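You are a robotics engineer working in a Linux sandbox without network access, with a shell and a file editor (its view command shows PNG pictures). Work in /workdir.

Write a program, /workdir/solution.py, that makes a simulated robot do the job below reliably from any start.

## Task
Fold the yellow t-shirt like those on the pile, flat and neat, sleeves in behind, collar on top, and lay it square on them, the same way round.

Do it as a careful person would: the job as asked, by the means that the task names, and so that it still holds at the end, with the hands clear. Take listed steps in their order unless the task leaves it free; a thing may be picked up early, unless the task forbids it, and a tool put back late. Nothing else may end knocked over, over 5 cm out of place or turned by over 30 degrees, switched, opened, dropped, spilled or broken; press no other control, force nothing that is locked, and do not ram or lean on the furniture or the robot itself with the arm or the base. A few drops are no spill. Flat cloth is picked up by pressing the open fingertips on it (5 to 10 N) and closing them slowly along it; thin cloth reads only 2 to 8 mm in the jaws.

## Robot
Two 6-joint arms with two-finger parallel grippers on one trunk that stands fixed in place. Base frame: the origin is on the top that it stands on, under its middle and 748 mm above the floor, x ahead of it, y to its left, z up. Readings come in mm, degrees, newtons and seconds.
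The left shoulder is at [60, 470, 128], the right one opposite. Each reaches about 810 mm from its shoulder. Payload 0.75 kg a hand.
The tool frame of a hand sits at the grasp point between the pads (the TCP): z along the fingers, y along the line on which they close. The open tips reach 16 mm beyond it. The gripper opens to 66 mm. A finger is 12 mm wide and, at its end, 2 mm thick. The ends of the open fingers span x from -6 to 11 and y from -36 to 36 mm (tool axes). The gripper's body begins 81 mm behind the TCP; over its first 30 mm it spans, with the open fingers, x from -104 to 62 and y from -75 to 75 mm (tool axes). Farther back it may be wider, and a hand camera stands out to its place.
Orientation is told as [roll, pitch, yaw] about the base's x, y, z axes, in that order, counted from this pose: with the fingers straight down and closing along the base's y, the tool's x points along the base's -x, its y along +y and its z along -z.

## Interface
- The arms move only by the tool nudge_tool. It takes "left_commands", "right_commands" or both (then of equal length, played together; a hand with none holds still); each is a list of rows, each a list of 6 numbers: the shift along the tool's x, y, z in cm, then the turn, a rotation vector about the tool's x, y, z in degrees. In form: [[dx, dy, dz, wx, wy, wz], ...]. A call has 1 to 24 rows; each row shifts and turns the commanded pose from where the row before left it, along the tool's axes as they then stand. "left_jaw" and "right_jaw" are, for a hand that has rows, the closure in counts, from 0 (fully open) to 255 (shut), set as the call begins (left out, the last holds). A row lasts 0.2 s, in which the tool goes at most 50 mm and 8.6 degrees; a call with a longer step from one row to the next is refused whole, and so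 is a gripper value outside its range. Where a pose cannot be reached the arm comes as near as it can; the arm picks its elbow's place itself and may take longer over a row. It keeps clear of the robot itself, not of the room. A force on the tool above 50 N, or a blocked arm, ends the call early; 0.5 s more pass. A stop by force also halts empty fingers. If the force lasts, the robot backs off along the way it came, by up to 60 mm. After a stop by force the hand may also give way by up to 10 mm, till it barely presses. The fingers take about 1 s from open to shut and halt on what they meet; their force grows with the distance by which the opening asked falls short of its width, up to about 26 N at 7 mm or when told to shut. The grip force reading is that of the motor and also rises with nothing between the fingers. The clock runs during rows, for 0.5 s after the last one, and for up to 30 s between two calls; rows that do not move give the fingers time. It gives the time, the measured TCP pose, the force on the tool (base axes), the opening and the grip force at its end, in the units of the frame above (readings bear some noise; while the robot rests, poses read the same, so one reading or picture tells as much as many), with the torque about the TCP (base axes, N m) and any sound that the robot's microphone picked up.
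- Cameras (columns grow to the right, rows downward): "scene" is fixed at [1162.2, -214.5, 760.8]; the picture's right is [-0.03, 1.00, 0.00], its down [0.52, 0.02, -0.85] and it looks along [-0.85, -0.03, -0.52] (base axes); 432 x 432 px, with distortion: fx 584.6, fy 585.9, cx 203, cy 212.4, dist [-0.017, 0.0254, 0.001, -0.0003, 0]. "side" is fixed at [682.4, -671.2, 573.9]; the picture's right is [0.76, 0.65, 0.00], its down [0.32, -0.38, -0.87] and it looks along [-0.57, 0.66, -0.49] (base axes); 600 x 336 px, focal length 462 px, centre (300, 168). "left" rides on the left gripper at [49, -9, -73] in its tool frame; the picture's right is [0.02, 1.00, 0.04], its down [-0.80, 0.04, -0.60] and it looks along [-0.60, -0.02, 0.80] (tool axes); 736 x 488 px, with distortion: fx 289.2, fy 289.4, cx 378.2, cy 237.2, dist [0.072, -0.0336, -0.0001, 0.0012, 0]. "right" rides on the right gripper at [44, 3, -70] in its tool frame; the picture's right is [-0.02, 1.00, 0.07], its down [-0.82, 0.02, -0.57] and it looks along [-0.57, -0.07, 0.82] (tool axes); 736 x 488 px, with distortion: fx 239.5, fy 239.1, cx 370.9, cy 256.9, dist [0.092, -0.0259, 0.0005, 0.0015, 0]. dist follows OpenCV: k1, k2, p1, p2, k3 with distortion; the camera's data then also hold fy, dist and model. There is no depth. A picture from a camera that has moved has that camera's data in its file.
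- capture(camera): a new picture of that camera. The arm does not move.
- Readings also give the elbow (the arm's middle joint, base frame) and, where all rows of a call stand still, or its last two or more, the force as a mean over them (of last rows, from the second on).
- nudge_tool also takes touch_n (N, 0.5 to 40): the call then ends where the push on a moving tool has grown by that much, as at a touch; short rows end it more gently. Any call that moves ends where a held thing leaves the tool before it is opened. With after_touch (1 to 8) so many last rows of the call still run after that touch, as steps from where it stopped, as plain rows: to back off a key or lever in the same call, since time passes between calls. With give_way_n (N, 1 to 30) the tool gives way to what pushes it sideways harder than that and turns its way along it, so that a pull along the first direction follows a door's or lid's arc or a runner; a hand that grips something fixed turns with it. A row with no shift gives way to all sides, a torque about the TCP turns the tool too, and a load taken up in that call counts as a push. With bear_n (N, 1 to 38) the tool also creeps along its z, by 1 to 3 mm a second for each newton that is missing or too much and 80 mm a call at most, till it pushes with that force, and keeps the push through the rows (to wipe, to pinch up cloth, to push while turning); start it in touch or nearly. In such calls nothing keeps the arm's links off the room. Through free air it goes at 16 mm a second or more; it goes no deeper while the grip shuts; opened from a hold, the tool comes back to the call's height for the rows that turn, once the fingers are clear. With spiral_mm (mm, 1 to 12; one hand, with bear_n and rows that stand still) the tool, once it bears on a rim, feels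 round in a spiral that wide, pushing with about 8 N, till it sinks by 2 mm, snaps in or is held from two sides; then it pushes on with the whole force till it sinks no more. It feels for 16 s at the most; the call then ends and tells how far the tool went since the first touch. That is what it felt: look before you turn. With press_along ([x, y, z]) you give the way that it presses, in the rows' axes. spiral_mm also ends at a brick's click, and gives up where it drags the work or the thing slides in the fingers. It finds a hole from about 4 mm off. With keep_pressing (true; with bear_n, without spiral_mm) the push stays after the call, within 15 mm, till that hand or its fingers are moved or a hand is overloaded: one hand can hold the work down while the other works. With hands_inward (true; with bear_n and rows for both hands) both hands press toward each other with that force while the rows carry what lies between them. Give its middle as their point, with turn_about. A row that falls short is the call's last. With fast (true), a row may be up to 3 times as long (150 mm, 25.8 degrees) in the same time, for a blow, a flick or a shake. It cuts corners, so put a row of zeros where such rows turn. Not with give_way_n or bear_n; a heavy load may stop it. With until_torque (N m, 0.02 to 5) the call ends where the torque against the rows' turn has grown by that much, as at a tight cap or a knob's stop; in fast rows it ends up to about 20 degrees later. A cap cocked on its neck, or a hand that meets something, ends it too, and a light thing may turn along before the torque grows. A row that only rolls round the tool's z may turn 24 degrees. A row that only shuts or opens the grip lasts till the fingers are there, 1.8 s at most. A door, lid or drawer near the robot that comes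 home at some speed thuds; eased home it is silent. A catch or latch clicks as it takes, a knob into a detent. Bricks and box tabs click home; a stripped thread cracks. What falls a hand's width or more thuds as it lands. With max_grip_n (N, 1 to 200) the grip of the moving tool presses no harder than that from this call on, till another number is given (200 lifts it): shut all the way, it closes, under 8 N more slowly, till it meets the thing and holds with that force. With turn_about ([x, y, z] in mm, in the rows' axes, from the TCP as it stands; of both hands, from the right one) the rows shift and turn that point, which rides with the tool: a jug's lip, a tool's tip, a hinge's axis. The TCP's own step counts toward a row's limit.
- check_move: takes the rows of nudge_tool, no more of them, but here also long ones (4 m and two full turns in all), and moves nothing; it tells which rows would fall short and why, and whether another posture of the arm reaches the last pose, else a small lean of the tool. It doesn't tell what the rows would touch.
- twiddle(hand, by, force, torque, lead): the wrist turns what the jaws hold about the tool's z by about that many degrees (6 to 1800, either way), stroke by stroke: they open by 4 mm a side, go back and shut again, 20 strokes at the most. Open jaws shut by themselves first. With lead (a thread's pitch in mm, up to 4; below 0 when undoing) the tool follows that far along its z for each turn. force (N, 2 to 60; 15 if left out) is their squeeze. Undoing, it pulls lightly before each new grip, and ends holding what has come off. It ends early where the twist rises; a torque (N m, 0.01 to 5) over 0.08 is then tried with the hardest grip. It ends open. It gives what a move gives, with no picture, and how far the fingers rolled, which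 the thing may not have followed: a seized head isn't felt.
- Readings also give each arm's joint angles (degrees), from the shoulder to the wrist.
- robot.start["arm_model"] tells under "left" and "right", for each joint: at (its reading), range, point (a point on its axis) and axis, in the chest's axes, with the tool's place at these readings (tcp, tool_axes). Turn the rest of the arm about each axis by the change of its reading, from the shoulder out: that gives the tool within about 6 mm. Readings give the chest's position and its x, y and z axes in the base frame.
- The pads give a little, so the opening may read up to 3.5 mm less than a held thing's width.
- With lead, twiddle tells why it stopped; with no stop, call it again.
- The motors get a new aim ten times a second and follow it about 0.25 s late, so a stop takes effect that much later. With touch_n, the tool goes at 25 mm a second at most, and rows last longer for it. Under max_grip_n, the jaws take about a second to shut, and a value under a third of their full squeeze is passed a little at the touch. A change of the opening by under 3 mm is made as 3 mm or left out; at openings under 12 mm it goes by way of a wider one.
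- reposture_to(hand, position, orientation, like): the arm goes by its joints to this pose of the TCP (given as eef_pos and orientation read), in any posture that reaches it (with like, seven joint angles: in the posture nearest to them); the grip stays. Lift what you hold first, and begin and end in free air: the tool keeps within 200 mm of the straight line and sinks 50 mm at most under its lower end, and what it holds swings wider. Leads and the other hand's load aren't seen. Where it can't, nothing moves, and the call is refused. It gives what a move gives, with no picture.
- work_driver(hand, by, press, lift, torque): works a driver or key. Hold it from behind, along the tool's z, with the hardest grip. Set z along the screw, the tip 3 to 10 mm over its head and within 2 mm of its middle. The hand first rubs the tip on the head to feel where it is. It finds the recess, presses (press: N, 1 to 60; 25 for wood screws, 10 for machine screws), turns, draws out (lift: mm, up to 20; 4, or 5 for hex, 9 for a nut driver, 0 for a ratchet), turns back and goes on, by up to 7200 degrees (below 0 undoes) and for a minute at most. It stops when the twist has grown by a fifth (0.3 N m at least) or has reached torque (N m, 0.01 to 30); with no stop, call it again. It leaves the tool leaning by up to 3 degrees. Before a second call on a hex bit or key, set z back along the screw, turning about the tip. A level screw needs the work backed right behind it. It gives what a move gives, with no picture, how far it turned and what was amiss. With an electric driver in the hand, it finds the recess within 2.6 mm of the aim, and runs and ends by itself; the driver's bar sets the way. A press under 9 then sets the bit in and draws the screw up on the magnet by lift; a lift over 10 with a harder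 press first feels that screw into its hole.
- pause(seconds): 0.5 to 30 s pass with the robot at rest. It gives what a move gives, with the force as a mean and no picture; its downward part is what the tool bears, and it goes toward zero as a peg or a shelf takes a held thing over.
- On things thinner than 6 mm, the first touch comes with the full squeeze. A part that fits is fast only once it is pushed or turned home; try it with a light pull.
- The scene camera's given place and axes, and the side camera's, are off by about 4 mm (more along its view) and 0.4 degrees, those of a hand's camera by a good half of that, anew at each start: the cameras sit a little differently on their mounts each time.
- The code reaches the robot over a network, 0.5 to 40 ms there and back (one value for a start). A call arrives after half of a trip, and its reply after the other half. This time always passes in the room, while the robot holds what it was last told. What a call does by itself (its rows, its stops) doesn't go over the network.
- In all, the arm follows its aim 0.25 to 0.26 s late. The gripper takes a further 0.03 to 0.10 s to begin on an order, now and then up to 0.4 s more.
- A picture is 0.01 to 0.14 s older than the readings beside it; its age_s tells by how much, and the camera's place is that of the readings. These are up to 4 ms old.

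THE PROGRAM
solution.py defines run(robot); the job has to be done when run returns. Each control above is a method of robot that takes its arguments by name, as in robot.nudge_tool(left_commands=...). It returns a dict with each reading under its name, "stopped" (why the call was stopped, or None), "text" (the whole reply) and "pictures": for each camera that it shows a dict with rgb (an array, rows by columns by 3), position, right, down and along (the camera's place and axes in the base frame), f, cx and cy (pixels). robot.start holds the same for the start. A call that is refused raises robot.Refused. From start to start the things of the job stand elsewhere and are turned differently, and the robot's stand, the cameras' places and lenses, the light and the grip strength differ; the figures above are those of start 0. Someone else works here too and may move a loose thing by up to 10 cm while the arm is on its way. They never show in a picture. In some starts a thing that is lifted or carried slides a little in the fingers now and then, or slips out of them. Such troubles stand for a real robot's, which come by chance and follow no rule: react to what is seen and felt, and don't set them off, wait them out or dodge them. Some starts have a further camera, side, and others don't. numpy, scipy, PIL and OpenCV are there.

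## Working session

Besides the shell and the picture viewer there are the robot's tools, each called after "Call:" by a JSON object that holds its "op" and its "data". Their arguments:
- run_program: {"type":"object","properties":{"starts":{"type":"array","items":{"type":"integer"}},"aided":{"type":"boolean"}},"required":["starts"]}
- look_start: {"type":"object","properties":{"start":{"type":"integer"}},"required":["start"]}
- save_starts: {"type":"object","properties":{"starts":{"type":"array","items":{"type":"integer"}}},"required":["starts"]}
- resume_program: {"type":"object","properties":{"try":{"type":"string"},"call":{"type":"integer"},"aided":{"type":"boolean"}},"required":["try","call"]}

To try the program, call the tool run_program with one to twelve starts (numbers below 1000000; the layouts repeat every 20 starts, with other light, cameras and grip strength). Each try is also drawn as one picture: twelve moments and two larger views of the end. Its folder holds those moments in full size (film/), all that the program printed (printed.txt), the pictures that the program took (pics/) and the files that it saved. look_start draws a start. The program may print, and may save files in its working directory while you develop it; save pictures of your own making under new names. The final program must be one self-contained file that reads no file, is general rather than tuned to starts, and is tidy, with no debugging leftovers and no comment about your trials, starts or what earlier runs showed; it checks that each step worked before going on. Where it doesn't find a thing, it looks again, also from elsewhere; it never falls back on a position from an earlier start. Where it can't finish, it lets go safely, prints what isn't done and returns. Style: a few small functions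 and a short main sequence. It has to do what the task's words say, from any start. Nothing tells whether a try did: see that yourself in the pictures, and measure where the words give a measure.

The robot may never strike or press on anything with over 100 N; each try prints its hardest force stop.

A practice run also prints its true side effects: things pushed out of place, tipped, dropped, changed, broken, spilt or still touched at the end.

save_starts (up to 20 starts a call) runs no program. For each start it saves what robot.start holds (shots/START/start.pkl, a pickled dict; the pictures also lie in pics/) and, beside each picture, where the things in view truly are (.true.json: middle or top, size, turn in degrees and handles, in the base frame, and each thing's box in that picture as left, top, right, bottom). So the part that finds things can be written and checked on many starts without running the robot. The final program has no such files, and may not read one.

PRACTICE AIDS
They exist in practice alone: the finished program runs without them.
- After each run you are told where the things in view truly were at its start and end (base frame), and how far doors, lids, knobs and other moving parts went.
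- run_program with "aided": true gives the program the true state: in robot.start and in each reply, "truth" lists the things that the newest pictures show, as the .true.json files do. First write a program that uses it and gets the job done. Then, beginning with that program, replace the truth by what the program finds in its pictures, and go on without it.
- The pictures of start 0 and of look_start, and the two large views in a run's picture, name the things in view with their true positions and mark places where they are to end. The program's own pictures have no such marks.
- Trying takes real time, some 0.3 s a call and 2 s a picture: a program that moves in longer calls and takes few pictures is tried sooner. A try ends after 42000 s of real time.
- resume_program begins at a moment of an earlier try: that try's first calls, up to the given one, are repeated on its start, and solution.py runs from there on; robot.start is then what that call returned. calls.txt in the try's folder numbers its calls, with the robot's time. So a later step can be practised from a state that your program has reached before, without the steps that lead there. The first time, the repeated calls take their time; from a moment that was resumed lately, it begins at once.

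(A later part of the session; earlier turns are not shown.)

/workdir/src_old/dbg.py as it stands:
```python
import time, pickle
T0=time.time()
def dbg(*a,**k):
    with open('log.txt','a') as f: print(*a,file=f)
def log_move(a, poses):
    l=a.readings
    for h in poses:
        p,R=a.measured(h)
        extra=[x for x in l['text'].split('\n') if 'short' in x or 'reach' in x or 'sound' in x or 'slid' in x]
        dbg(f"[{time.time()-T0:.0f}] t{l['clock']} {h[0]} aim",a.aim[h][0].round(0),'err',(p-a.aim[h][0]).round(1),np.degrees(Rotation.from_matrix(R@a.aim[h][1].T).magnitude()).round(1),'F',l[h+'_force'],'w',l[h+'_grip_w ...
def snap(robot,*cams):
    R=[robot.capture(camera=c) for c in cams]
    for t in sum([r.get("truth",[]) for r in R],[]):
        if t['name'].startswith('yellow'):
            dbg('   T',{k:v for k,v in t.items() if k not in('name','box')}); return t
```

```bash
cd /workdir && cat src/shapes.py src/opts.py src/dbg.py build.sh
```

```text
LEFT_HALF = np.array([0, 151j, 230 + 151j, 218 + 187j, 299 + 238j, 358 + 138j, 384 + 70j, 398 + 50j, 388 + 25j, 385])
SHIRT = np.r_[LEFT_HALF, LEFT_HALF[-2::-1].conj()]
PRINT = np.array([232 + 45j, 245 + 60j, 290 + 10j, 312 - 10j, 280 - 35j, 232 - 52j])
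NECK, MIDDLE = 385, 200


def trimmed(left=np.inf, right=np.inf, below=0.0):
    """The shirt's outline with its sides or its lower part folded away."""
    return np.maximum(SHIRT.real, below) + 1j * np.clip(SHIRT.imag, -right, left)


FOLDED = trimmed(84, 84, 207)


def border(outline):
    """Points along an outline and their outward normals."""
    sides = [(a, b, int(abs(b - a) / 8)) for a, b in zip(outline, outline[1:]) if abs(b - a) > 14]
    return (np.concatenate([a + (b - a) * (np.arange(n) + 0.5) / n for a, b, n in sides]),
            np.concatenate([[1j * (b - a) / abs(b - a)] * n for a, b, n in sides]))


def beyond(corners, spots):
    """How far spots lie outside the convex hull of the corners (negative inside)."""
    faces = ConvexHull(xyz(corners)[:, :2]).equations
    return (xyz(spots, 1.0) @ faces.T).max(-1)


class Plan:
    """Several views merged into a plan of the table at one height: cloth 1, unseen 0, else -1."""

    def __init__(self, views, errors, height):
        spots = CORNER + CELL * (np.arange(CELLS[0])[:, None] + 1j * np.arange(CELLS[1]))
        labels = np.array([view.labels(errors, xyz(spots, height)) for view in views])
        self.cells = np.sign(np.where(labels < 0, 1.6 * labels, labels).sum(0))
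        self.dbg = views, errors, height #DBG

    def cloth(self, spots):
        return sample(self.cells, xyz((spots - CORNER) / CELL)[..., :2])

    def edge(self, frame, points, normals, reach):
        """How far along its normal the cloth's edge lies from each point of a frame; NaN where none is seen."""
        steps = np.arange(-reach, reach + 1.0)[:, None]
        values = self.cloth(frame.at(points + steps * normals))
        crossing = (values[1:-2] > 0) & (values[2:-1] <= 0) & (values[3:] < 0)
        nearest = np.argmin(np.where(crossing, abs(steps[1:-2]), np.inf), 0)
        return np.where(crossing.any(0), nearest + 1.5 - reach, np.nan)

    def search(self, outline, avoid=None):
        """The frame in which an outline with the print on its chest matches best, and how well (up to 1)."""
        coarse = cv2.resize(self.cells, None, fx=0.2, fy=0.2, interpolation=cv2.INTER_AREA)
        spots = CORNER + CELL * (2 + 2j + 5 * (np.arange(len(coarse))[:, None] + 1j * np.arange(coarse.shape[1])))
        if avoid is not None:
            coarse[beyond(avoid, spots) < 0] = -1
        middle, found = (outline.real.min() + NECK) / 2, []
        for angle in range(-180, 180, 8):
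            body, mark = (cv2.fillPoly(np.zeros((71, 71), np.float32), [np.int32(
                1.6 * xyz(spin(angle) * (corners - middle))[:, 1::-1] + 560)], 1, shift=4) for corners in (outline, PRINT))
            kernel = 2 * body - cv2.dilate(body, np.ones((7, 7))) - 2.5 * mark
            scores = cv2.filter2D(coarse, -1, kernel / abs(kernel).sum(), borderType=cv2.BORDER_CONSTANT)
            found.append((scores.max(), angle, spots.flat[scores.argmax()] - spin(angle) * middle))
        score, angle, origin = max(found)
        return self.fit(Frame(origin, angle), *border(outline)), score

    def fit(self, frame, points, normals):
        """The frame, moved so that these points of it lie on the cloth's edges."""
        slopes = np.c_[normals.real, normals.imag, (1j * (points - points.mean()) / normals).real / 100]
        for slack in (15, 10, 6, 4, 3):
            gaps = self.edge(frame, points, normals, 10 + 2 * slack)
            weighted = slopes.T * np.nan_to_num(1 / (1 + (gaps / slack) ** 2))
            x, y, turn = np.linalg.solve(weighted @ slopes + 0.2 * np.eye(3), weighted @ np.nan_to_num(gaps))
            angle = frame.angle + np.degrees(turn / 100)
            frame = Frame(frame.at(points.mean() + x + 1j * y) - spin(angle) * points.mean(), angle)
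        return frame


def viewpoint(hand, target, floor, offset, wrist, distance):
    """A reachable pose whose camera looks at the target from about that offset and distance."""
    yaw, tilt, roll, far = combinations(np.arange(0, 360, 15), np.arange(-45, 31, 7.5), np.arange(-37.5, 38, 7.5),
                                        distance - np.arange(0, 121, 40))
    axes = attitude(yaw, tilt, roll)
    eye = target - far[:, None] * (axes @ GAZE)
    tip = eye + axes @ (TIP - EYE)
    cost = (np.linalg.norm((eye - target - xyz(offset))[:, :2], axis=1) + 1.2 * (distance - far)
            + 2 * abs(inverse(hand, tip, axes)[0][:, 5] - wrist)
            + 100 * (strain(hand, tip, axes, floor) + np.maximum(170 - tip[:, 2], 0) + np.maximum(130 - tip[:, 0], 0)))
    return tip[cost.argmin()], axes[cost.argmin()]


BASE=dict(a=10,inset=36,s1=10,s2=5,curl=15,b0=188,b1=105,ro=38)
OPTS={}


import time, pickle
T0=time.time(); NPLAN=[0]
np.set_printoptions(linewidth=250,suppress=True,precision=1,legacy='1.25')
def short(x):
    if isinstance(x,(complex,np.complexfloating)): return f'({x.real:.0f},{x.imag:.0f})'
    if isinstance(x,(float,np.floating)): return f'{x:.2f}' if abs(x)<2 else f'{x:.1f}'
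    if isinstance(x,dict): return '{'+' '.join(f'{k}:{short(v)}' for k,v in x.items())+'}'
    if isinstance(x,(tuple,list)): return '['+' '.join(map(short,x))+']'
    return str(x)
def dbg(*a):
    with open('log.txt','a') as f: print(*map(short,a),file=f)
def log_move(a, poses):
    l=a.readings; out=[f"[{time.time()-T0:.0f}] t{l['clock']}"]
    for h in poses:
        p,R=a.reading(h)
        out+=[h[0],a.aim(h)[0].round().astype(int),'e',(p-a.sent[h][0]).round().astype(int),round(np.degrees(Rotation.from_matrix(R@a.sent[h][1].T).magnitude())),'Fz',str(l[h+'_force'][2]),'w',str(l[h+'_grip_width']),'|']
    dbg(*out,l['stopped'] or '',*[x for x in l['text'].split('\n') if 'short' in x or 'reach' in x or 'sound' in x or 'slid' in x])
def dbg_view(v,p): v.rgb=p['rgb']; return v
def dbg_warp(views,errors,P):
    acc=np.zeros(P.shape); n=np.zeros(P.shape[:2]+(1,))
    for v in views:
        eye,ax=v.pose(errors); uv=np.nan_to_num(v.pixels((P-eye)@ax),nan=-9).astype(np.float32)
        w=((cv2.remap(v.label,uv,None,0)!=0)+1e-4)[...,None]*np.where(n>.5,1e-6,1); acc+=w*cv2.remap(np.ascontiguousarray(v.rgb),uv,None,2); n+=w
    im=(acc/n)[...,::-1]; return np.clip(im*(215/np.percentile(im[...,2],92)),0,255).astype(np.uint8).copy()
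def dbg_plan(name,plan,frame,outline,*info):
    dbg(name,frame,*info); views,errors,h=plan.dbg
    L=np.arange(440,-50,-1.)[:,None]+1j*np.arange(270,-270,-1.); im=dbg_warp(views,errors,xyz(frame.at(L),h))
    cv2.polylines(im,[np.int32(np.c_[270-outline.imag,440-outline.real])],True,(0,0,255)); NPLAN[0]+=1
    cv2.imwrite(f'plan{NPLAN[0]:02d}_{name}.png',im)
def dbg_snap(bench):
    r=bench.robot.capture(camera='scene')
    if 'side' in bench.robot.start['pictures']: bench.robot.capture(camera='side')
    for t in r.get('truth',[]):
        if t['name'].startswith('yellow'): dbg('   T',{k:t[k] for k in('own_corners','neck','top_z')})
def dbg_end(bench):
    p=bench.pile; z=bench.pile_top+22
    views=bench.look('left',p.at(300),z,[(0,0,380)])
    T=bench.robot.capture(camera='left').get('truth',[]) if 'truth' in bench.robot.start else []
    P=sorted([t for t in T if t['name'].startswith('folded')],key=lambda t:-t['centre'][2]); F=Frame(complex(*P[0]['centre'][:2]),P[0]['yaw']+90) if P else Frame(p.at(303),p.angle)
    for t in T:
        if t['name'].startswith('yellow'): dbg('END',{k:[F.local(complex(*c[:2])) for c in np.reshape(t[k],(-1,3))] for k in('centre','corners','own_corners','neck')},round(t['top_z']-bench.table-62),t['lies_open'],'pile',F.local(p.at(303)))
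    L=np.arange(440,165,-.5)[:,None]+1j*np.arange(135,-135,-.5); im=dbg_warp(views,bench.arms.errors,xyz(p.at(L),z))
    cv2.polylines(im,[np.int32(2*np.c_[135-FOLDED.imag,440-FOLDED.real])],True,(0,0,255),2); cv2.imwrite('end_top.png',im)
    for k,(h,off) in enumerate((('left',-280j),('right',-80+300j))):
        v=bench.look(h,p.at(300),z,[(off*spin(p.angle),0,340)])[0]; eye,ax=v.pose(bench.arms.errors)
        d=xyz(p.at(300),z-15)-eye; r=np.cross(d,[0,0,1]); r/=np.linalg.norm(r); u=np.cross(d,r); u/=np.linalg.norm(u)
        g=np.arange(-150,150,.6); cv2.imwrite(f'end_side{k}.png',dbg_warp([v],bench.arms.errors,eye+d+g[None,:,None]*r+g[50:-50,None,None]*u))
def dbg_start(bench):
    V.update(BASE); T=[t for t in bench.robot.start.get('truth',[]) if t['name'].startswith('yellow')]
    n=int(np.argmin([np.linalg.norm(np.array(T[0]['own_corners'])[:,:2].ravel()-c) for c in LAYOUTS])) if T else -1
    V.update(OPTS.get(n,{})); dbg('VAR',' '.join(f'{k}{v}' for k,v in OPTS.get(n,{}).items() if np.isscalar(v)))
V={}
LAYOUTS=[[56, -33, 45, -334, 375, -382, 368, 31], [99, -159, 292, -390, 578, -255, 282, 98], [84, -54, 106, -355, 421, -405, 403, 23], [205, -37, 185, -337, 486, -435, 508, 21], [78, -48, 96, -348, 406, -410, 379, 50], [228, -34, 209, -333, 435, -291, 540, 23], [90, -56, 106, -356, 416, -420, 391, 40], [67, 20, 86, -280, 397, -337, 340, -54], [98, -148, 291, -372, 576, -232, 280, -76], [81, -43, 47, -342, 343, -456, 394, 2], [123, -175, 41, -335, 348, -411, 339, 48], [57, -32, 79, -332, 334, -273, 358, 67], [188, -36, 222, -335, 525, -357, 484, 76], [83, -143, 271, -233, 558, -250, 272, 111], [83, -48, 91, -349, 400, -420, 387, 40], [92, -151, 278, -386, 356, -171, 285, 101], [77, -56, 104, -356, 416, -409, 375, 50], [80, -48, 92, -349, 401, -416, 382, 44], [90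, -127, 281, -360, 567, -223, 298, -45], [241, 56, 232, -245, 520, -334, 552, 122]]
#!/bin/sh
cd /workdir
if [ "$1" = final ]; then cat src/head.py src/motion.py src/vision.py src/shapes.py src/task.py | grep -v '#DBG' > solution.py
else cat src/head.py src/motion.py src/vision.py src/shapes.py src/task.py src/dbg.py src/opts.py > solution.py; fi
python3 -c "import solution" && wc -l solution.py
```

```bash
cd /workdir && cat src/task.py
```

```text
# ---------------------------------------------------------------- the work place

PLATES = np.array([165 - 365j, -170 - 365j, -170 - 575j, 165 - 575j])


class Shirt(NamedTuple):
    plan: Plan
    frame: Frame
    tucks: int


class Grip(NamedTuple):
    spot: complex
    yaw: float
    tilt: float

    def heel(self):
        """How far the corner of a tilted fingertip reaches below its middle."""
        return 8.5 * abs(spin(self.tilt).imag)


class Bench:
    """The arms and what they have found out about the table and the pile."""

    def __init__(self, robot):
        self.robot, self.arms = robot, Arms(robot, self.floor)
        self.table, self.pile_top, self.pile = 0.0, 60.0, None
        self.half_width = self.pile_end = self.known_table = self.shirt_spot = None

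    def floor(self, spots):
        if self.pile is None:
            return self.pile_top + 60
        local = self.pile.local(spots) - 300
        outside = np.maximum(abs(local.real) - 100, abs(local.imag) - 90)
        return np.interp(outside, [15, 45], [self.pile_top + 5, self.table])

    def picture(self, hand):
        picture = self.robot.capture(camera=hand)["pictures"][hand]
        return dbg_view(View(hand, picture, *self.arms.reading(hand)), picture) #DBG
        return View(hand, picture, *self.arms.reading(hand))

    def look(self, hand, spot, height, shots):
        """Views of a spot, one for each (offset of the camera, wrist angle, distance)."""
        views = []
        for shot in shots:
            self.arms.travel({hand: viewpoint(hand, xyz(spot, height), self.floor, *shot)})
            views.append(self.picture(hand))
        return views

    def plan(self, views, height):
        return Plan(views, self.arms.errors, height)

    def survey(self):
        """Find the shirt and the pile, and calibrate the arms on the shirt's outline."""
        views = []
        for x, y in ((300, 200), (450, 100), (200, 330), (450, 350)):
            for hand, side in zip(HANDS, (1, -1)):
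                views += self.look(hand, x + 1j * side * y, 0, [(0, -90 * side, 520), (0, 90 * side, 520)])
            shirt, shirt_score = self.plan(views, 0).search(SHIRT)
            pile, pile_score = self.plan(views, 45).search(FOLDED, avoid=shirt.at(SHIRT))
            dbg('coarse', shirt, shirt_score, pile, pile_score) #DBG
            if min(shirt_score, pile_score) > 0.4:
                break
        else:
            raise Setback("the shirt and the pile were not both found")
        for hand, side in (("right", -1), ("left", 1)):
            views += self.look(hand, shirt.at(220), 0, [(150 + 100j * side, 110 * side, 470), (-80j * side, 35 * side, 380),
                                                        (-170, -35 * side, 500), (230j * side, -110 * side, 450)])
        self.arms.errors, height, misfit = calibrate(
            views, lambda spots: (beyond(shirt.at(SHIRT), spots) < 45) & (beyond(pile.at(FOLDED), spots) > 40))
        dbg('calib', self.arms.errors, height, misfit) #DBG
        if not misfit < 2:
            raise Setback("the views of the shirt do not agree")
        self.table, self.pile, self.shirt_spot = height - 3, pile, shirt.at(220)
        self.known_table = np.r_[shirt.at(SHIRT), pile.at(FOLDED), PLATES]
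        self.measure_pile()

    def measure_pile(self):
        """The place, height and size of the pile's top shirt; its print gives the height in stereo."""
        for _ in range(3):
            middle = self.pile.at(300)
            views = self.look("left", middle, self.pile_top, [(120j, -45, 400), (0, 0, 400), (-120j, 45, 400)])
            pile, score = self.plan(views, self.pile_top - 6).search(FOLDED, avoid=self.shirt_spot + 130 * spin(np.arange(0, 360, 45)))
            if score < 0.5:
                continue
            heights = self.table + np.arange(15.0, 130)
            patch = pile.at(np.dot([1, 1j], combinations(np.arange(222, 330, 3), np.arange(-66, 67, 3))))
            labels = sum(view.labels(self.arms.errors, xyz(patch, heights[:, None])) for view in views)
            self.pile_top = heights[(labels ** 2).sum(1).argmax()]
            plan = self.plan(views, self.pile_top - 6)
            self.pile = plan.fit(pile, *border(FOLDED))
            points, normals = border(FOLDED)
            gaps = plan.edge(self.pile, points, normals, 20)
            self.half_width = 84 + np.nanmean(gaps[abs(normals.imag) > 0.99])
            self.pile_end = 207 - np.nanmedian(gaps[normals.real < -0.99])
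            dbg_plan('pile', plan, self.pile, FOLDED, self.pile.at(303), score, self.pile_top, self.half_width, self.pile_end) #DBG
            if abs(self.pile.at(300) - middle) < 60 and np.isfinite(self.half_width + self.pile_end):
                return
        raise Setback("the pile was not found")

    def find_shirt(self, most_tucks):
        """The shirt on the table and how many of its sides are tucked in."""
        views = []
        for hand, wrists in (("right", (-90, 90)), ("right", (45, -45)), ("left", (-60, 60))):
            views += self.look(hand, self.shirt_spot, self.table, [(0, wrist, 520) for wrist in wrists])
            plan = self.plan(views, self.table + 7)
            found = [(*plan.search(self.outline(tucks), avoid=self.pile.at(FOLDED)), tucks) for tucks in range(most_tucks + 1)]
            frame, score, tucks = max(found, key=lambda match: match[1])
            seen = np.mean(plan.cloth(frame.at(border(self.outline(tucks))[0])) != 0)
            dbg_plan('shirt', plan, frame, self.outline(tucks), tucks, seen, np.round([100 * f[1] for f in found])) #DBG
            if score > 0.5:
                self.shirt_spot = frame.at(220)
                if seen > 0.98 or hand == "left":
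                    return Shirt(plan, frame, tucks)
        raise Setback("the shirt does not lie spread out on the table")

    def outline(self, tucks):
        return trimmed(*(self.half_width if tucks > side else np.inf for side in (0, 1)))

    def crowding(self, spots):
        """By how much outlines overlap the pile or the robot's feet, or leave the known part of the table."""
        over = [30 - beyond(self.pile.at(FOLDED), spots), 70 - abs(spots), -0.5 * beyond(PLATES, spots),
                0.5 * (beyond(self.known_table, spots) - 35)]
        return np.maximum(over, 0).max(-1).sum(0)

    def best_grip(self, hand, spot, ridge, turn=0.0, other=None):
        """Cost and grip of the easiest pinch along a ridge from which the hand can still turn by that much."""
        twist, flip, tilt = combinations(np.arange(-30, 31, 10), (0, 180), np.arange(-30, 46, 7.5))
        yaw = np.asarray(ridge)[..., None] + twist + flip
        tip, axes = xyz(np.asarray(spot)[..., None], self.table + 5), attitude(yaw, tilt)
        wrist = inverse(hand, tip, axes)[0][..., 5]
        cost = (sum(20 * strain(hand, tip + [0, 0, rise], axes, self.floor, other) for rise in (0, 45))
                + 5 * np.maximum(abs(wrist - turn) - 150, 0) + 0.1 * abs(wrist - turn / 2) + abs(tilt) + twist ** 2 / 12)
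        best = cost.argmin(-1)
        return cost.min(-1), Grip(spot, ridge + (twist + flip)[best], tilt[best])

    def line_grips(self, spots, turn=0.0):
        """Grips for both hands along the line through their spots, with room between the arms."""
        ridge = np.angle(spots["right"] - spots["left"], deg=True)
        right = self.best_grip("right", spots["right"], ridge, turn)[1]
        balls, radii = arm_balls("right", xyz(right.spot, self.table + 25), attitude(right.yaw, right.tilt))
        dbg('cost', self.best_grip("left", spots["left"], ridge, turn, (balls, radii + 10))[0]) #DBG
        return {"left": self.best_grip("left", spots["left"], ridge, turn, (balls, radii + 10))[1], "right": right}

    def approach(self, plan, grips):
        """Bring the hands over their spots and make sure that the shirt still lies as in the plan."""
        self.arms.travel({hand: (xyz(grip.spot, self.table + 55), attitude(grip.yaw, grip.tilt)) for hand, grip in grips.items()})
        self.arms.sent.update({hand: self.arms.reading(hand) for hand in grips if self.arms.lag(hand) > 18})
        patch = np.dot([1, 1j], combinations(np.arange(-140, 141, 5), np.arange(-140, 141, 5)))
        spots = np.concatenate([grip.spot + patch for grip in grips.values()])
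        expected = np.fix(1.01 * plan.cloth(spots + 18 * spin(np.arange(0, 360, 45))[:, None]).mean(0))
        agreement = self.plan([self.picture(hand) for hand in grips], self.table + 10).cloth(spots) * expected
        agreement = agreement[(agreement != 0) & (beyond(self.pile.at(FOLDED), spots) > 40)]
        dbg('close look', np.mean(agreement < 0), grips) #DBG
        if (agreement < 0).sum() > 0.2 * len(agreement):
            raise Setback("the shirt is no longer where it was seen")

    def press(self, grips, opening, forces):
        """Lower the fingertips till they press on the cloth with these forces."""
        arms, forces = self.arms, dict(zip(HANDS, forces))
        give = {hand: softness(hand, grip.spot) for hand, grip in grips.items()}
        arms.follow({hand: [(xyz(grip.spot, self.table + (3 if forces[hand] else 7) + grip.heel() - forces[hand] * give[hand]),
                             attitude(grip.yaw, grip.tilt))] for hand, grip in grips.items()}, 10, opening)
        for _ in range(4):
            lack = {hand: forces[hand] - arms.readings[hand + "_force"][2] for hand in grips if forces[hand]}
            if all(-6 < value < 2.5 for value in lack.values()):
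                break
            arms.follow({hand: [arms.aim(hand, -np.clip(lack[hand] * give[hand], -6, 7))] for hand in lack})

    def pinch(self, plan, grips, opening=36, force=9):
        """Press the open fingertips on the cloth and close them along it."""
        self.approach(plan, grips)
        self.press(grips, opening, (force, force))
        self.arms.follow({hand: [self.arms.aim(hand, 0.1)] for hand in grips}, 0.011, 0)
        if min(self.arms.readings[hand + "_grip_width"] for hand in grips) < 1:
            raise Setback("a pinch took no cloth")

    def paths(self, grips, keys, spread=1.0, curl=0.0, firmness=1.0):
        """Poses of both hands for keys of (spot between them, turn, height, lean, the lean's weight).

        With a positive lean the fingers point to the left of the line from the right hand to the left.
        """
        left, right = grips["left"].spot, grips["right"].spot
        keys = np.array([((left + right) / 2, 0, self.table + 4, 0, 0.1), *keys], complex)
        steps = [np.linspace(a, b, 2 + int(np.linalg.norm((b - a)[:3] * [1, 3, 1]) / 45))[1:] for a, b in zip(keys, keys[1:])]
        middle, *rest = np.concatenate([keys[:1], *steps]).T
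        turn, height, lean, weight = np.real(rest)
        paths, others, begun = {}, [None] * len(turn), np.minimum(np.arange(len(turn)) / 3, 1)
        for hand, grip in grips.items():
            tips = xyz(middle + (grip.spot - middle[0]) * spin(turn) * (1 + (spread - 1) * begun), height)
            way = np.sign((spin(grip.yaw) / (left - right)).real)
            wishes = [(0, grip.tilt + curl * share, way * value) for value, share in zip(lean, begun)]
            weights = [(50, 50, 50)] + [(4 * firmness, 1.5 * firmness, value) for value in weight[1:]]
            paths[hand] = list(zip(tips, lean_along(hand, tips, grip.yaw + turn, wishes, weights, self.floor, others)))
            others = [arm_balls(hand, *pose) for pose in paths[hand]]
        return {hand: path[1:] for hand, path in paths.items()}

    def carry(self, paths, step=32):
        self.arms.follow(paths, step)
        dbg_snap(self) #DBG
        if min(self.arms.readings[hand + "_grip_width"] for hand in paths) < 1:
            raise Setback("the cloth slipped out of a hand")

    def release(self, opening=26, distance=35):
        """Open the fingers, draw them back and lift them."""
        arms = self.arms
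        rises = {hand: 2 + 14 * softness(hand, complex(*arms.aim(hand)[0][:2])) ** 2 for hand in HANDS}
        arms.follow({hand: [arms.aim(hand, rise)] for hand, rise in rises.items()}, max(rises.values()) / 4, opening)
        poses = {hand: arms.aim(hand) for hand in HANDS}
        arms.follow({hand: [(tip - distance * axes[:, 2] + [0, 0, rise], axes) for rise in (5, 30)]
                     for hand, (tip, axes) in poses.items()}, 20)


# ---------------------------------------------------------------- the folds

def fold_line(shirt, across):
    """The spots for the left hand (at the hem) and the right (at the shoulder) on a line along the shirt."""
    spots = {}
    for hand, end, way in (("left", 0, -1), ("right", 377, 1)):
        points, normals = border(SHIRT)
        outward = points.imag * np.sign(across)
        near = (abs(points.real - end) < 90) & (outward > (-55 if shirt.tucks or way < 0 else -999)) & (outward < (999 if shirt.tucks else 160))
        frame = shirt.plan.fit(shirt.frame, points[near], normals[near])
        dbg('local', shirt.frame.local(frame.at(end + 1j * across)) - end - 1j * across) #DBG
        gaps = shirt.plan.edge(frame, end + 1j * (across + np.arange(-8, 9, 4)), way, 110)
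        if np.isnan(gaps).all():
            raise Setback("the end of a fold line was not seen")
        spots[hand] = frame.at(end + way * (np.nanmedian(gaps) - 26) + 1j * across)
    return spots


def turned_over(shirt):
    """A part of the left side that lies turned over: a frame on its crease that points to where it belongs, and its depth."""
    cells = np.arange(0, 400, 4)[:, None] + 1j * np.arange(0, 240, 4)
    whole, mark = (cv2.fillPoly(np.zeros(cells.shape), [np.int32(xyz(corners)[:, 1::-1] / 4)], 1) for corners in (SHIRT, PRINT))
    whole, cloth = ndimage.binary_erosion(whole, iterations=2), shirt.plan.cloth(shirt.frame.at(cells)) >= 0
    parts, count = ndimage.label(whole & ~cloth & ~ndimage.binary_dilation(mark, iterations=3))
    part = max((parts == label for label in range(1, count + 2)), key=np.sum)
    crease, missing = cells[ndimage.binary_dilation(part) & whole & cloth], cells[part]
    dbg('missing', len(missing), len(crease)) #DBG
    if len(missing) < 130 or len(crease) < 10:
        return None
    way = 1j * np.sqrt(((crease - crease.mean()) ** 2).sum())
    way *= np.sign(((missing.mean() - crease.mean()) / way).real) / abs(way)
    local = (missing - crease.mean()) / way
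    foot = crease.mean() + 1j * way * np.average(local.imag, weights=local.real ** 2)
    dbg('flap', foot, np.angle(way, deg=True), local.real.max()) #DBG
    if local.real.max() < 55:
        return None
    return Frame(shirt.frame.at(foot), shirt.frame.angle + np.angle(way, deg=True)), local.real.max() + 10


def stroke_open(bench, shirt, crease, depth, clearance):
    """Hold the shirt down with one hand and brush the turned-over part outward with the other."""
    spots = {"right": crease.at(np.array([-depth - 100])), "left": crease.at(np.linspace(-depth - 5, 0.4 * depth, 5))}
    yaw, tilt = combinations(np.arange(0, 360, 15), np.arange(-37.5, 46, 7.5))
    axes, grips, other = attitude(yaw, tilt), {}, None
    for hand, way in (("right", 1), ("left", -1)):
        tips = xyz(spots[hand], bench.table + np.array([[8], [55], [90]])).reshape(-1, 1, 3)
        best = np.argmin(strain(hand, tips, axes, bench.floor, other).sum(0) + 5 * (tilt < 0)
                         + 20 * np.linalg.norm(axes[..., 2] - attitude(crease.angle, 30 * way)[:, 2], axis=1))
        dbg(hand, strain(hand, tips, axes[best], bench.floor, other).ravel()) #DBG
        grips[hand], other = Grip(spots[hand][0], yaw[best], tilt[best]), arm_balls(hand, tips[0, 0], axes[best])
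    bench.approach(shirt.plan, grips)
    bench.press(grips, 16, (0, 8))
    tips = xyz(spots["left"], bench.table + clearance + grips["left"].heel() + np.array([0, 0, 1, 8, 20]))
    bench.arms.follow({"left": [(tip, axes[best]) for tip in tips]}, 14)
    dbg_snap(bench) #DBG
    bench.release()


def folding_place(bench):
    """Where to lay the shirt with its first side tucked in, so that the arms can do all the folds."""
    x, y, angle = combinations(np.arange(195, 376, 18), np.arange(-240, -59, 18), np.arange(-135, -82, 7.5))
    frames = Frame(x + 1j * y - MIDDLE * spin(angle), angle)
    cost = 10 * bench.crowding(frames.at(border(bench.outline(1))[0][::3, None]).T)
    for hand, along, way in (("left", 26, -1), ("right", 351, 1)):
        cost += bench.best_grip(hand, frames.at(along - 90j), angle)[0]
        for edge in (1, -1):
            tips = xyz(frames.at(along + 80j * edge), bench.table + 15)
            cost += 0.7 * np.min([strain(hand, tips, attitude(angle + flip, 0, roll * edge), bench.floor)
                                  for flip, roll in ((0, -40), (180, 40))], 0)
        cost += 20 * strain(hand, xyz(frames.at(MIDDLE + 55j * way), bench.table + np.array([[5], [60]])),
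                            attitude(angle - 90 * way, 42), bench.floor).max(0)
    dbg('place', frames.at(MIDDLE)[cost.argmin()], frames.angle[cost.argmin()], cost.min()) #DBG
    return Frame(frames.origin[cost.argmin()], angle[cost.argmin()])


def tuck_left_side(bench, shirt):
    """Lift the shirt by its left fold line, turn it and lay it down on the part beyond the line."""
    across, goal = bench.half_width + V['s1'], folding_place(bench)
    spots = fold_line(shirt, across)
    line, start = spots["right"] - spots["left"], sum(spots.values()) / 2
    angle = np.angle(line, deg=True)
    turn = wrap(goal.angle - angle + 90) - 90
    grips = bench.line_grips(spots, turn)
    keys = [(start - 1j * spin(angle) * back, share * turn, bench.table + height, 0, 0.1)
            for back, share, height in ((18, 0, 80), (78, 0.15, 300))]
    keys += [(goal.at(188 + 1j * (across - back)), turn, bench.table + height, lean, weight)
             for back, height, lean, weight in ((255, 350, 0, 0.1), (310, 315, 0, 0.1), (205, 150, 10, 0.1),
                                                (65, 25, 40, 0.3), (8, 14, 45, 1))]
    paths = bench.paths(grips, keys, spread=max(1, 315 / abs(line)))
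    bench.pinch(shirt.plan, grips)
    bench.carry(paths, 35)
    bench.release()


def tuck_right_side(bench, shirt):
    """Raise the right side by its fold line till the sleeve hangs free, and lay it back on the sleeve."""
    spots = fold_line(shirt, -bench.half_width - V['s2'])
    angle = np.angle(spots["right"] - spots["left"], deg=True)
    grips = bench.line_grips(spots)
    keys = [(sum(spots.values()) / 2 + 1j * spin(angle) * back, 0, bench.table + height, -lean, weight)
            for back, height, lean, weight in ((18, 50, 0, 0.1), (140, 170, 0, 0.1), (95, 115, 10, 0.1),
                                               (30, 35, 40, 0.3), (5, 16, 45, 2))]
    paths = bench.paths(grips, keys)
    bench.pinch(shirt.plan, grips)
    bench.carry(paths, 30)
    bench.release()


def landing(bench, half):
    """The fingers' tilt and lean and their place behind the pile's far edge, as good as the right arm's reach allows.

    The more the fingers point forward, the farther the fold falls ahead of them when they open.
    """
    tilt, lean, short = combinations((37.5, 45), np.arange(-60, 46, 7.5), np.arange(0, 19, 3))
    end = np.interp(lean, (-60, 45), (36, 18)) + short * (1 + 0.7j)
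    tips = xyz(bench.pile.at(bench.pile_end + end + 1j * half), bench.pile_top + 31)
    cost = 30 * strain("right", tips, attitude(bench.pile.angle - 90, tilt + V['curl'], lean), bench.floor) + 3 * tilt - lean + 15 * short
    best = cost.argmin()
    dbg('landing', tilt[best], lean[best], end[best], cost[best]) #DBG
    return tilt[best], lean[best], end[best]


def fold_onto_pile(bench, shirt):
    """Lift the strip by its middle and lay it on the pile with the lower half underneath."""
    plan, frame = shirt.plan, shirt.frame
    along = np.arange(150.0, 351, 10)
    left, right = (np.nanmedian(plan.edge(frame, along + 1j * side * bench.half_width, 1j * side, 40)) for side in (1, -1))
    neck = np.nanmedian(plan.edge(frame, NECK + 1j * np.arange(-20, 21, 5), 1, 40))
    dbg('strip', left, right, neck) #DBG
    if not np.isfinite(left + right + neck):
        raise Setback("the edges of the folded sides were not seen")
    middle = bench.pile_end - V['a'] + neck + 0.5j * (left - right) - 3j
    half = 84 - V['inset'] + 1.7 * (bench.half_width + (left + right) / 2 - 84)
    tilt, lean, end = landing(bench, half)
    grips = {hand: Grip(frame.at(middle + 1j * way * half), frame.angle - 90 * way, tilt) for hand, way in zip(HANDS, (-1, 1))}
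    turn, top, early = wrap(bench.pile.angle - frame.angle), bench.pile_top, min(0, lean / 3)
    keys = [(frame.at(middle), 0, bench.table + 230, 0, 0.1), (frame.at(middle - 50), 0.15 * turn, top + 220, 0, 0.1)]
    keys += [(bench.pile.at(bench.pile_end + back + 1j * end.imag), turn, top + height, early + share * (lean - early), weight)
             for back, height, share, weight in ((V['b0'] + 5, 210, 0, 0.1), (V['b0'], 168, 0, 0.3), (V['b1'], 112, 0.3, 0.3),
                                                 (42 + end.real / 2, 58, 0.8, 0.5), (end.real, 31, 1, 3))]
    paths = bench.paths(grips, keys, 1, V['curl'], 4)
    bench.pinch(plan, grips, opening=60, force=12)
    bench.carry({hand: path[:-5] for hand, path in paths.items()}) #DBG
    paths = {hand: path[-5:] for hand, path in paths.items()} #DBG
    bench.carry(paths)
    bench.release(V['ro'], 55)


def fold_shirt(bench):
    """Look at the shirt and do the step that its state calls for, till it lies on the pile."""
    tucks_tried = strokes = 0
    for _ in range(8):
        try:
            shirt = bench.find_shirt(tucks_tried)
            flap = shirt.tucks == 0 and strokes < 3 and turned_over(shirt)
            if flap:
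                strokes += 1
                stroke_open(bench, shirt, *flap, clearance=9 - 2 * strokes)
            elif shirt.tucks < 2:
                tucks_tried = shirt.tucks + 1
                (tuck_right_side if shirt.tucks else tuck_left_side)(bench, shirt)
            else:
                bench.measure_pile()
                return fold_onto_pile(bench, shirt)
        except Setback as setback:
            print("Setback:", setback)
            dbg('SETBACK', setback) #DBG
            bench.release()
    raise Setback("the shirt is not folded onto the pile")


def run(robot):
    bench = Bench(robot)
    dbg_start(bench) #DBG
    try:
        bench.survey()
        fold_shirt(bench)
        dbg_end(bench) #DBG
        bench.arms.travel({})
    except (Setback, robot.Refused) as setback:
        print("Not done:", setback)
```

Call:
{"op": "run_program", "data": {"starts": [100,101,102,103,105,108,110,111,113,115,118,119], "aided": true}}

```text
start 100: the program ran to its end; ended at 241 s after 106 calls; force stops 0; side effects: none; picture: runs/013_start100/film.png
truly, at the start (base frame, mm): yellow t-shirt middle [254.0, -188.0, -5.0], its own corners (two of the hem, then the upper outer ends) [[56.0, -33.0, -7.0], [45.0, -334.0, -6.0], [375.0, -382.0, -7.0], [368.0, 31.0, -6.0]], the middle of its top edge [427.0, -204.0, -4.0], 99% lying open; folded yellow t-shirt middle [339.0, 184.0, 42.0], turned 88.0 degrees; folded yellow t-shirt middle [338.0, 179.0, 22.0], turned 89.0 degrees; folded yellow t-shirt middle [343.0, 185.0, 1.0], turned 86.0 degrees
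truly, at the end (base frame, mm): yellow t-shirt middle [342.0, 182.0, 66.0], its own corners (two of the hem, then the upper outer ends) [[282.0, 143.0, 64.0], [268.0, 214.0, 61.0], [293.0, 240.0, 63.0], [270.0, 166.0, 56.0]], the middle of its top edge [242.0, 195.0, 54.0], 28% lying open; folded yellow t-shirt middle [339.0, 184.0, 42.0], turned 88.0 degrees; folded yellow t-shirt middle [338.0, 179.0, 22.0], turned 89.0 degrees; folded yellow t-shirt middle [343.0, 185.0, 1.0], turned 86.0 degrees

start 101: the program ran to its end; ended at 382 s after 161 calls; force stops 0; side effects: none; picture: runs/013_start101/film.png
truly, at the start (base frame, mm): yellow t-shirt middle [352.0, -143.0, -6.0], its own corners (two of the hem, then the upper outer ends) [[99.0, -159.0, -7.0], [292.0, -390.0, -6.0], [578.0, -255.0, -5.0], [282.0, 98.0, -5.0]], the middle of its top edge [491.0, -27.0, -7.0], 100% lying open; folded yellow t-shirt middle [168.0, 196.0, 42.0], turned 132.0 degrees; folded yellow t-shirt middle [171.0, 190.0, 22.0], turned 133.0 degrees; folded yellow t-shirt middle [170.0, 200.0, 1.0], turned 131.0 degrees
truly, at the end (base frame, mm): yellow t-shirt middle [177.0, 218.0, 68.0], its own corners (two of the hem, then the upper outer ends) [[182.0, 151.0, 54.0], [135.0, 218.0, 54.0], [112.0, 235.0, 53.0], [130.0, 191.0, 53.0]], the middle of its top edge [95.0, 125.0, 55.0], 31% lying open; folded yellow t-shirt middle [168.0, 196.0, 42.0], turned 132.0 degrees; folded yellow t-shirt middle [171.0, 190.0, 22.0], turned 133.0 degrees; folded yellow t-shirt middle [170.0, 200.0, 1.0], turned 131.0 degrees
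Setback: a pinch took no cloth
Setback: an arm could not follow its path

start 102: the program ran to its end; ended at 263 s after 115 calls; force stops 0; side effects: none; picture: runs/013_start102/film.png
truly, at the start (base frame, mm): yellow t-shirt middle [296.0, -193.0, -6.0], its own corners (two of the hem, then the upper outer ends) [[84.0, -54.0, -8.0], [106.0, -355.0, -7.0], [421.0, -405.0, -8.0], [403.0, 23.0, -8.0]], the middle of its top edge [429.0, -216.0, -8.0], 96% lying open; folded yellow t-shirt middle [211.0, 198.0, 41.0], turned 96.0 degrees; folded yellow t-shirt middle [211.0, 192.0, 20.0], turned 97.0 degrees; folded yellow t-shirt middle [215.0, 200.0, 0.0], turned 94.0 degrees
truly, at the end (base frame, mm): yellow t-shirt middle [213.0, 190.0, 67.0], its own corners (two of the hem, then the upper outer ends) [[164.0, 103.0, 52.0], [112.0, 232.0, 64.0], [194.0, 207.0, 62.0], [164.0, 77.0, 9.0]], the middle of its top edge [110.0, 253.0, 93.0], 29% lying open; folded yellow t-shirt middle [211.0, 198.0, 41.0], turned 96.0 degrees; folded yellow t-shirt middle [211.0, 192.0, 20.0], turned 97.0 degrees; folded yellow t-shirt middle [215.0, 200.0, 0.0], turned 94.0 degrees

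start 103: the program ran to its end; ended at 258 s after 116 calls; force stops 0; side effects: none; picture: runs/013_start103/film.png
truly, at the start (base frame, mm): yellow t-shirt middle [398.0, -200.0, -2.0], its own corners (two of the hem, then the upper outer ends) [[205.0, -37.0, -3.0], [185.0, -337.0, -3.0], [486.0, -435.0, -2.0], [508.0, 21.0, 7.0]], the middle of its top edge [575.0, -209.0, -3.0], 100% lying open; folded yellow t-shirt middle [408.0, 197.0, 46.0], turned 96.0 degrees; folded yellow t-shirt middle [408.0, 188.0, 26.0], turned 97.0 degrees; folded yellow t-shirt middle [412.0, 195.0, 5.0], turned 95.0 degrees; price stand middle [94.0, 330.0, 51.0], turned 21.0 degrees
truly, at the end (base frame, mm): yellow t-shirt middle [414.0, 200.0, 73.0], its own corners (two of the hem, then the upper outer ends) [[351.0, 171.0, 75.0], [352.0, 237.0, 76.0], [360.0, 184.0, 86.0], [381.0, 202.0, 66.0]], the middle of its top edge [315.0, 189.0, 58.0], 29% lying open; folded yellow t-shirt middle [408.0, 197.0, 46.0], turned 96.0 degrees; folded yellow t-shirt middle [408.0, 188.0, 26.0], turned 97.0 degrees; price stand middle [94.0, 330.0, 51.0], turned 21.0 degrees; folded yellow t-shirt middle [412.0, 195.0, 5.0], turned 95.0 degrees

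start 105: the program ran to its end; ended at 239 s after 109 calls; force stops 0; side effects: none; picture: runs/013_start105/film.png
truly, at the start (base frame, mm): yellow t-shirt middle [420.0, -193.0, -3.0], its own corners (two of the hem, then the upper outer ends) [[228.0, -34.0, -4.0], [209.0, -333.0, -4.0], [435.0, -291.0, 16.0], [540.0, 23.0, -4.0]], the middle of its top edge [599.0, -213.0, -4.0], 98% lying open; folded yellow t-shirt middle [498.0, 201.0, 45.0], turned 91.0 degrees; folded yellow t-shirt middle [497.0, 193.0, 24.0], turned 92.0 degrees; folded yellow t-shirt middle [502.0, 200.0, 4.0], turned 89.0 degrees; price stand middle [112.0, 328.0, 50.0], turned 26.0 degrees
truly, at the end (base frame, mm): yellow t-shirt middle [486.0, 166.0, 72.0], its own corners (two of the hem, then the upper outer ends) [[418.0, 135.0, 60.0], [459.0, 199.0, 58.0], [477.0, 206.0, 73.0], [460.0, 194.0, 61.0]], the middle of its top edge [381.0, 178.0, 35.0], 26% lying open; folded yellow t-shirt middle [497.0, 193.0, 24.0], turned 92.0 degrees; folded yellow t-shirt middle [490.0, 168.0, 45.0], turned 83.0 degrees; folded yellow t-shirt middle [502.0, 200.0, 4.0], turned 89.0 degrees

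start 108: the program ran to its end; ended at 284 s after 135 calls; force stops 0; side effects: none; picture: runs/013_start108/film.png
truly, at the start (base frame, mm): yellow t-shirt middle [348.0, -135.0, -5.0], its own corners (two of the hem, then the upper outer ends) [[98.0, -148.0, -6.0], [291.0, -372.0, -6.0], [576.0, -232.0, -6.0], [280.0, -76.0, 6.0]], the middle of its top edge [480.0, -8.0, -6.0], 94% lying open; folded yellow t-shirt middle [154.0, 187.0, 43.0], turned 118.0 degrees; folded yellow t-shirt middle [156.0, 183.0, 22.0], turned 119.0 degrees; folded yellow t-shirt middle [159.0, 192.0, 2.0], turned 117.0 degrees
truly, at the end (base frame, mm): yellow t-shirt middle [156.0, 204.0, 69.0], its own corners (two of the hem, then the upper outer ends) [[115.0, 155.0, 57.0], [82.0, 211.0, 56.0], [97.0, 174.0, 64.0], [112.0, 174.0, 62.0]], the middle of its top edge [58.0, 165.0, 55.0], 28% lying open; folded yellow t-shirt middle [154.0, 187.0, 43.0], turned 118.0 degrees; folded yellow t-shirt middle [156.0, 183.0, 22.0], turned 119.0 degrees; folded yellow t-shirt middle [159.0, 192.0, 2.0], turned 117.0 degrees

start 110: the program ran to its end; ended at 274 s after 126 calls; force stops 0; side effects: none; picture: runs/013_start110/film.png
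truly, at the start (base frame, mm): yellow t-shirt middle [246.0, -187.0, -5.0], its own corners (two of the hem, then the upper outer ends) [[123.0, -175.0, 16.0], [41.0, -335.0, -5.0], [348.0, -411.0, -7.0], [339.0, 48.0, -6.0]], the middle of its top edge [424.0, -180.0, -7.0], 97% lying open; folded yellow t-shirt middle [263.0, 188.0, 42.0], turned 58.0 degrees; folded yellow t-shirt middle [265.0, 183.0, 22.0], turned 59.0 degrees; folded yellow t-shirt middle [273.0, 183.0, 1.0], turned 56.0 degrees
truly, at the end (base frame, mm): yellow t-shirt middle [267.0, 187.0, 72.0], its own corners (two of the hem, then the upper outer ends) [[167.0, 183.0, 63.0], [233.0, 237.0, 70.0], [217.0, 187.0, 83.0], [214.0, 230.0, 65.0]], the middle of its top edge [195.0, 245.0, 55.0], 28% lying open; folded yellow t-shirt middle [263.0, 188.0, 42.0], turned 58.0 degrees; folded yellow t-shirt middle [265.0, 183.0, 22.0], turned 59.0 degrees; folded yellow t-shirt middle [273.0, 183.0, 1.0], turned 56.0 degrees

start 111: the program ran to its end; ended at 240 s after 110 calls; force stops 0; side effects: none; picture: runs/013_start111/film.png
truly, at the start (base frame, mm): yellow t-shirt middle [269.0, -163.0, 1.0], its own corners (two of the hem, then the upper outer ends) [[57.0, -32.0, 0.0], [79.0, -332.0, 0.0], [334.0, -273.0, 31.0], [358.0, 67.0, 0.0]], the middle of its top edge [450.0, -158.0, 0.0], 97% lying open; folded yellow t-shirt middle [298.0, 231.0, 49.0], turned 82.0 degrees; folded yellow t-shirt middle [298.0, 226.0, 28.0], turned 83.0 degrees; folded yellow t-shirt middle [305.0, 232.0, 8.0], turned 80.0 degrees
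truly, at the end (base frame, mm): yellow t-shirt middle [308.0, 231.0, 79.0], its own corners (two of the hem, then the upper outer ends) [[231.0, 228.0, 72.0], [237.0, 267.0, 69.0], [278.0, 247.0, 87.0], [274.0, 246.0, 71.0]], the middle of its top edge [213.0, 252.0, 61.0], 26% lying open; folded yellow t-shirt middle [305.0, 232.0, 49.0], turned 82.0 degrees; folded yellow t-shirt middle [298.0, 226.0, 28.0], turned 83.0 degrees; folded yellow t-shirt middle [305.0, 232.0, 8.0], turned 81.0 degrees

start 113: the program ran to its end; ended at 256 s after 118 calls; force stops 0; side effects: none; picture: runs/013_start113/film.png
truly, at the start (base frame, mm): yellow t-shirt middle [338.0, -126.0, -6.0], its own corners (two of the hem, then the upper outer ends) [[83.0, -143.0, -6.0], [271.0, -233.0, 1.0], [558.0, -250.0, -7.0], [272.0, 111.0, -6.0]], the middle of its top edge [477.0, -20.0, -7.0], 96% lying open; folded yellow t-shirt middle [100.0, 198.0, 42.0], turned 108.0 degrees; folded yellow t-shirt middle [103.0, 195.0, 21.0], turned 109.0 degrees; folded yellow t-shirt middle [106.0, 203.0, 1.0], turned 107.0 degrees
truly, at the end (base frame, mm): yellow t-shirt middle [106.0, 204.0, 67.0], its own corners (two of the hem, then the upper outer ends) [[46.0, 132.0, 58.0], [30.0, 246.0, 56.0], [27.0, 243.0, 63.0], [61.0, 169.0, 67.0]], the middle of its top edge [10.0, 157.0, 54.0], 34% lying open; folded yellow t-shirt middle [100.0, 198.0, 42.0], turned 108.0 degrees; folded yellow t-shirt middle [103.0, 195.0, 21.0], turned 109.0 degrees; folded yellow t-shirt middle [106.0, 203.0, 1.0], turned 107.0 degrees

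start 115: the program ran to its end; ended at 245 s after 112 calls; force stops 0; side effects: none; picture: runs/013_start115/film.png
truly, at the start (base frame, mm): yellow t-shirt middle [334.0, -138.0, -6.0], its own corners (two of the hem, then the upper outer ends) [[92.0, -151.0, -8.0], [278.0, -386.0, -7.0], [356.0, -171.0, 6.0], [285.0, 101.0, -7.0]], the middle of its top edge [487.0, -35.0, -8.0], 92% lying open; folded yellow t-shirt middle [140.0, 198.0, 41.0], turned 131.0 degrees; folded yellow t-shirt middle [145.0, 192.0, 21.0], turned 133.0 degrees
truly, at the end (base frame, mm): yellow t-shirt middle [142.0, 205.0, 66.0], its own corners (two of the hem, then the upper outer ends) [[134.0, 109.0, 55.0], [63.0, 209.0, 61.0], [102.0, 153.0, 58.0], [101.0, 170.0, 57.0]], the middle of its top edge [63.0, 144.0, 53.0], 31% lying open; folded yellow t-shirt middle [140.0, 198.0, 41.0], turned 131.0 degrees; folded yellow t-shirt middle [145.0, 192.0, 21.0], turned 133.0 degrees; folded yellow t-shirt middle [143.0, 201.0, 1.0], turned 130.0 degrees

start 118: the program ran to its end; ended at 348 s after 169 calls; force stops 0; side effects: none; picture: runs/013_start118/film.png
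truly, at the start (base frame, mm): yellow t-shirt middle [342.0, -121.0, -7.0], its own corners (two of the hem, then the upper outer ends) [[90.0, -127.0, -8.0], [281.0, -360.0, -8.0], [567.0, -223.0, -8.0], [298.0, -45.0, 7.0]], the middle of its top edge [474.0, 2.0, -8.0], 96% lying open; folded yellow t-shirt middle [162.0, 217.0, 41.0], turned 132.0 degrees; folded yellow t-shirt middle [166.0, 212.0, 21.0], turned 133.0 degrees; folded yellow t-shirt middle [165.0, 221.0, 0.0], turned 131.0 degrees
truly, at the end (base frame, mm): yellow t-shirt middle [340.0, -113.0, -7.0], its own corners (two of the hem, then the upper outer ends) [[90.0, -128.0, -8.0], [282.0, -358.0, -7.0], [564.0, -221.0, -7.0], [266.0, 112.0, 0.0]], the middle of its top edge [474.0, 2.0, -8.0], 100% lying open; folded yellow t-shirt middle [166.0, 212.0, 21.0], turned 133.0 degrees; folded yellow t-shirt middle [162.0, 217.0, 41.0], turned 132.0 degrees; folded yellow t-shirt middle [165.0, 221.0, 0.0], turned 131.0 degrees
Setback: an arm could not follow its path
Setback: an arm could not follow its path
Setback: an arm could not follow its path
Setback: an arm could not follow its path
Setback: an arm could not follow its path
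Setback: an arm could not follow its path
Setback: an arm could not follow its path
Not done: the shirt is not folded onto the pile

start 119: the program ran to its end; ended at 235 s after 109 calls; force stops 0; side effects: none; picture: runs/013_start119/film.png
truly, at the start (base frame, mm): yellow t-shirt middle [439.0, -103.0, 2.0], its own corners (two of the hem, then the upper outer ends) [[241.0, 56.0, 1.0], [232.0, -245.0, 1.0], [520.0, -334.0, 3.0], [552.0, 122.0, 2.0]], the middle of its top edge [617.0, -113.0, 1.0], 100% lying open; folded yellow t-shirt middle [427.0, 272.0, 50.0], turned 81.0 degrees; folded yellow t-shirt middle [425.0, 267.0, 30.0], turned 82.0 degrees; folded yellow t-shirt middle [432.0, 272.0, 9.0], turned 80.0 degrees; price stand middle [197.0, 441.0, 55.0], turned 92.0 degrees
truly, at the end (base frame, mm): yellow t-shirt middle [422.0, 268.0, 74.0], its own corners (two of the hem, then the upper outer ends) [[360.0, 224.0, 65.0], [386.0, 332.0, 66.0], [353.0, 280.0, 67.0], [382.0, 273.0, 65.0]], the middle of its top edge [323.0, 294.0, 41.0], 28% lying open; price stand middle [197.0, 441.0, 55.0], turned 92.0 degrees; folded yellow t-shirt middle [427.0, 272.0, 50.0], turned 81.0 degrees; folded yellow t-shirt middle [425.0, 267.0, 30.0], turned 82.0 degrees; folded yellow t-shirt middle [432.0, 272.0, 9.0], turned 80.0 degrees
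```

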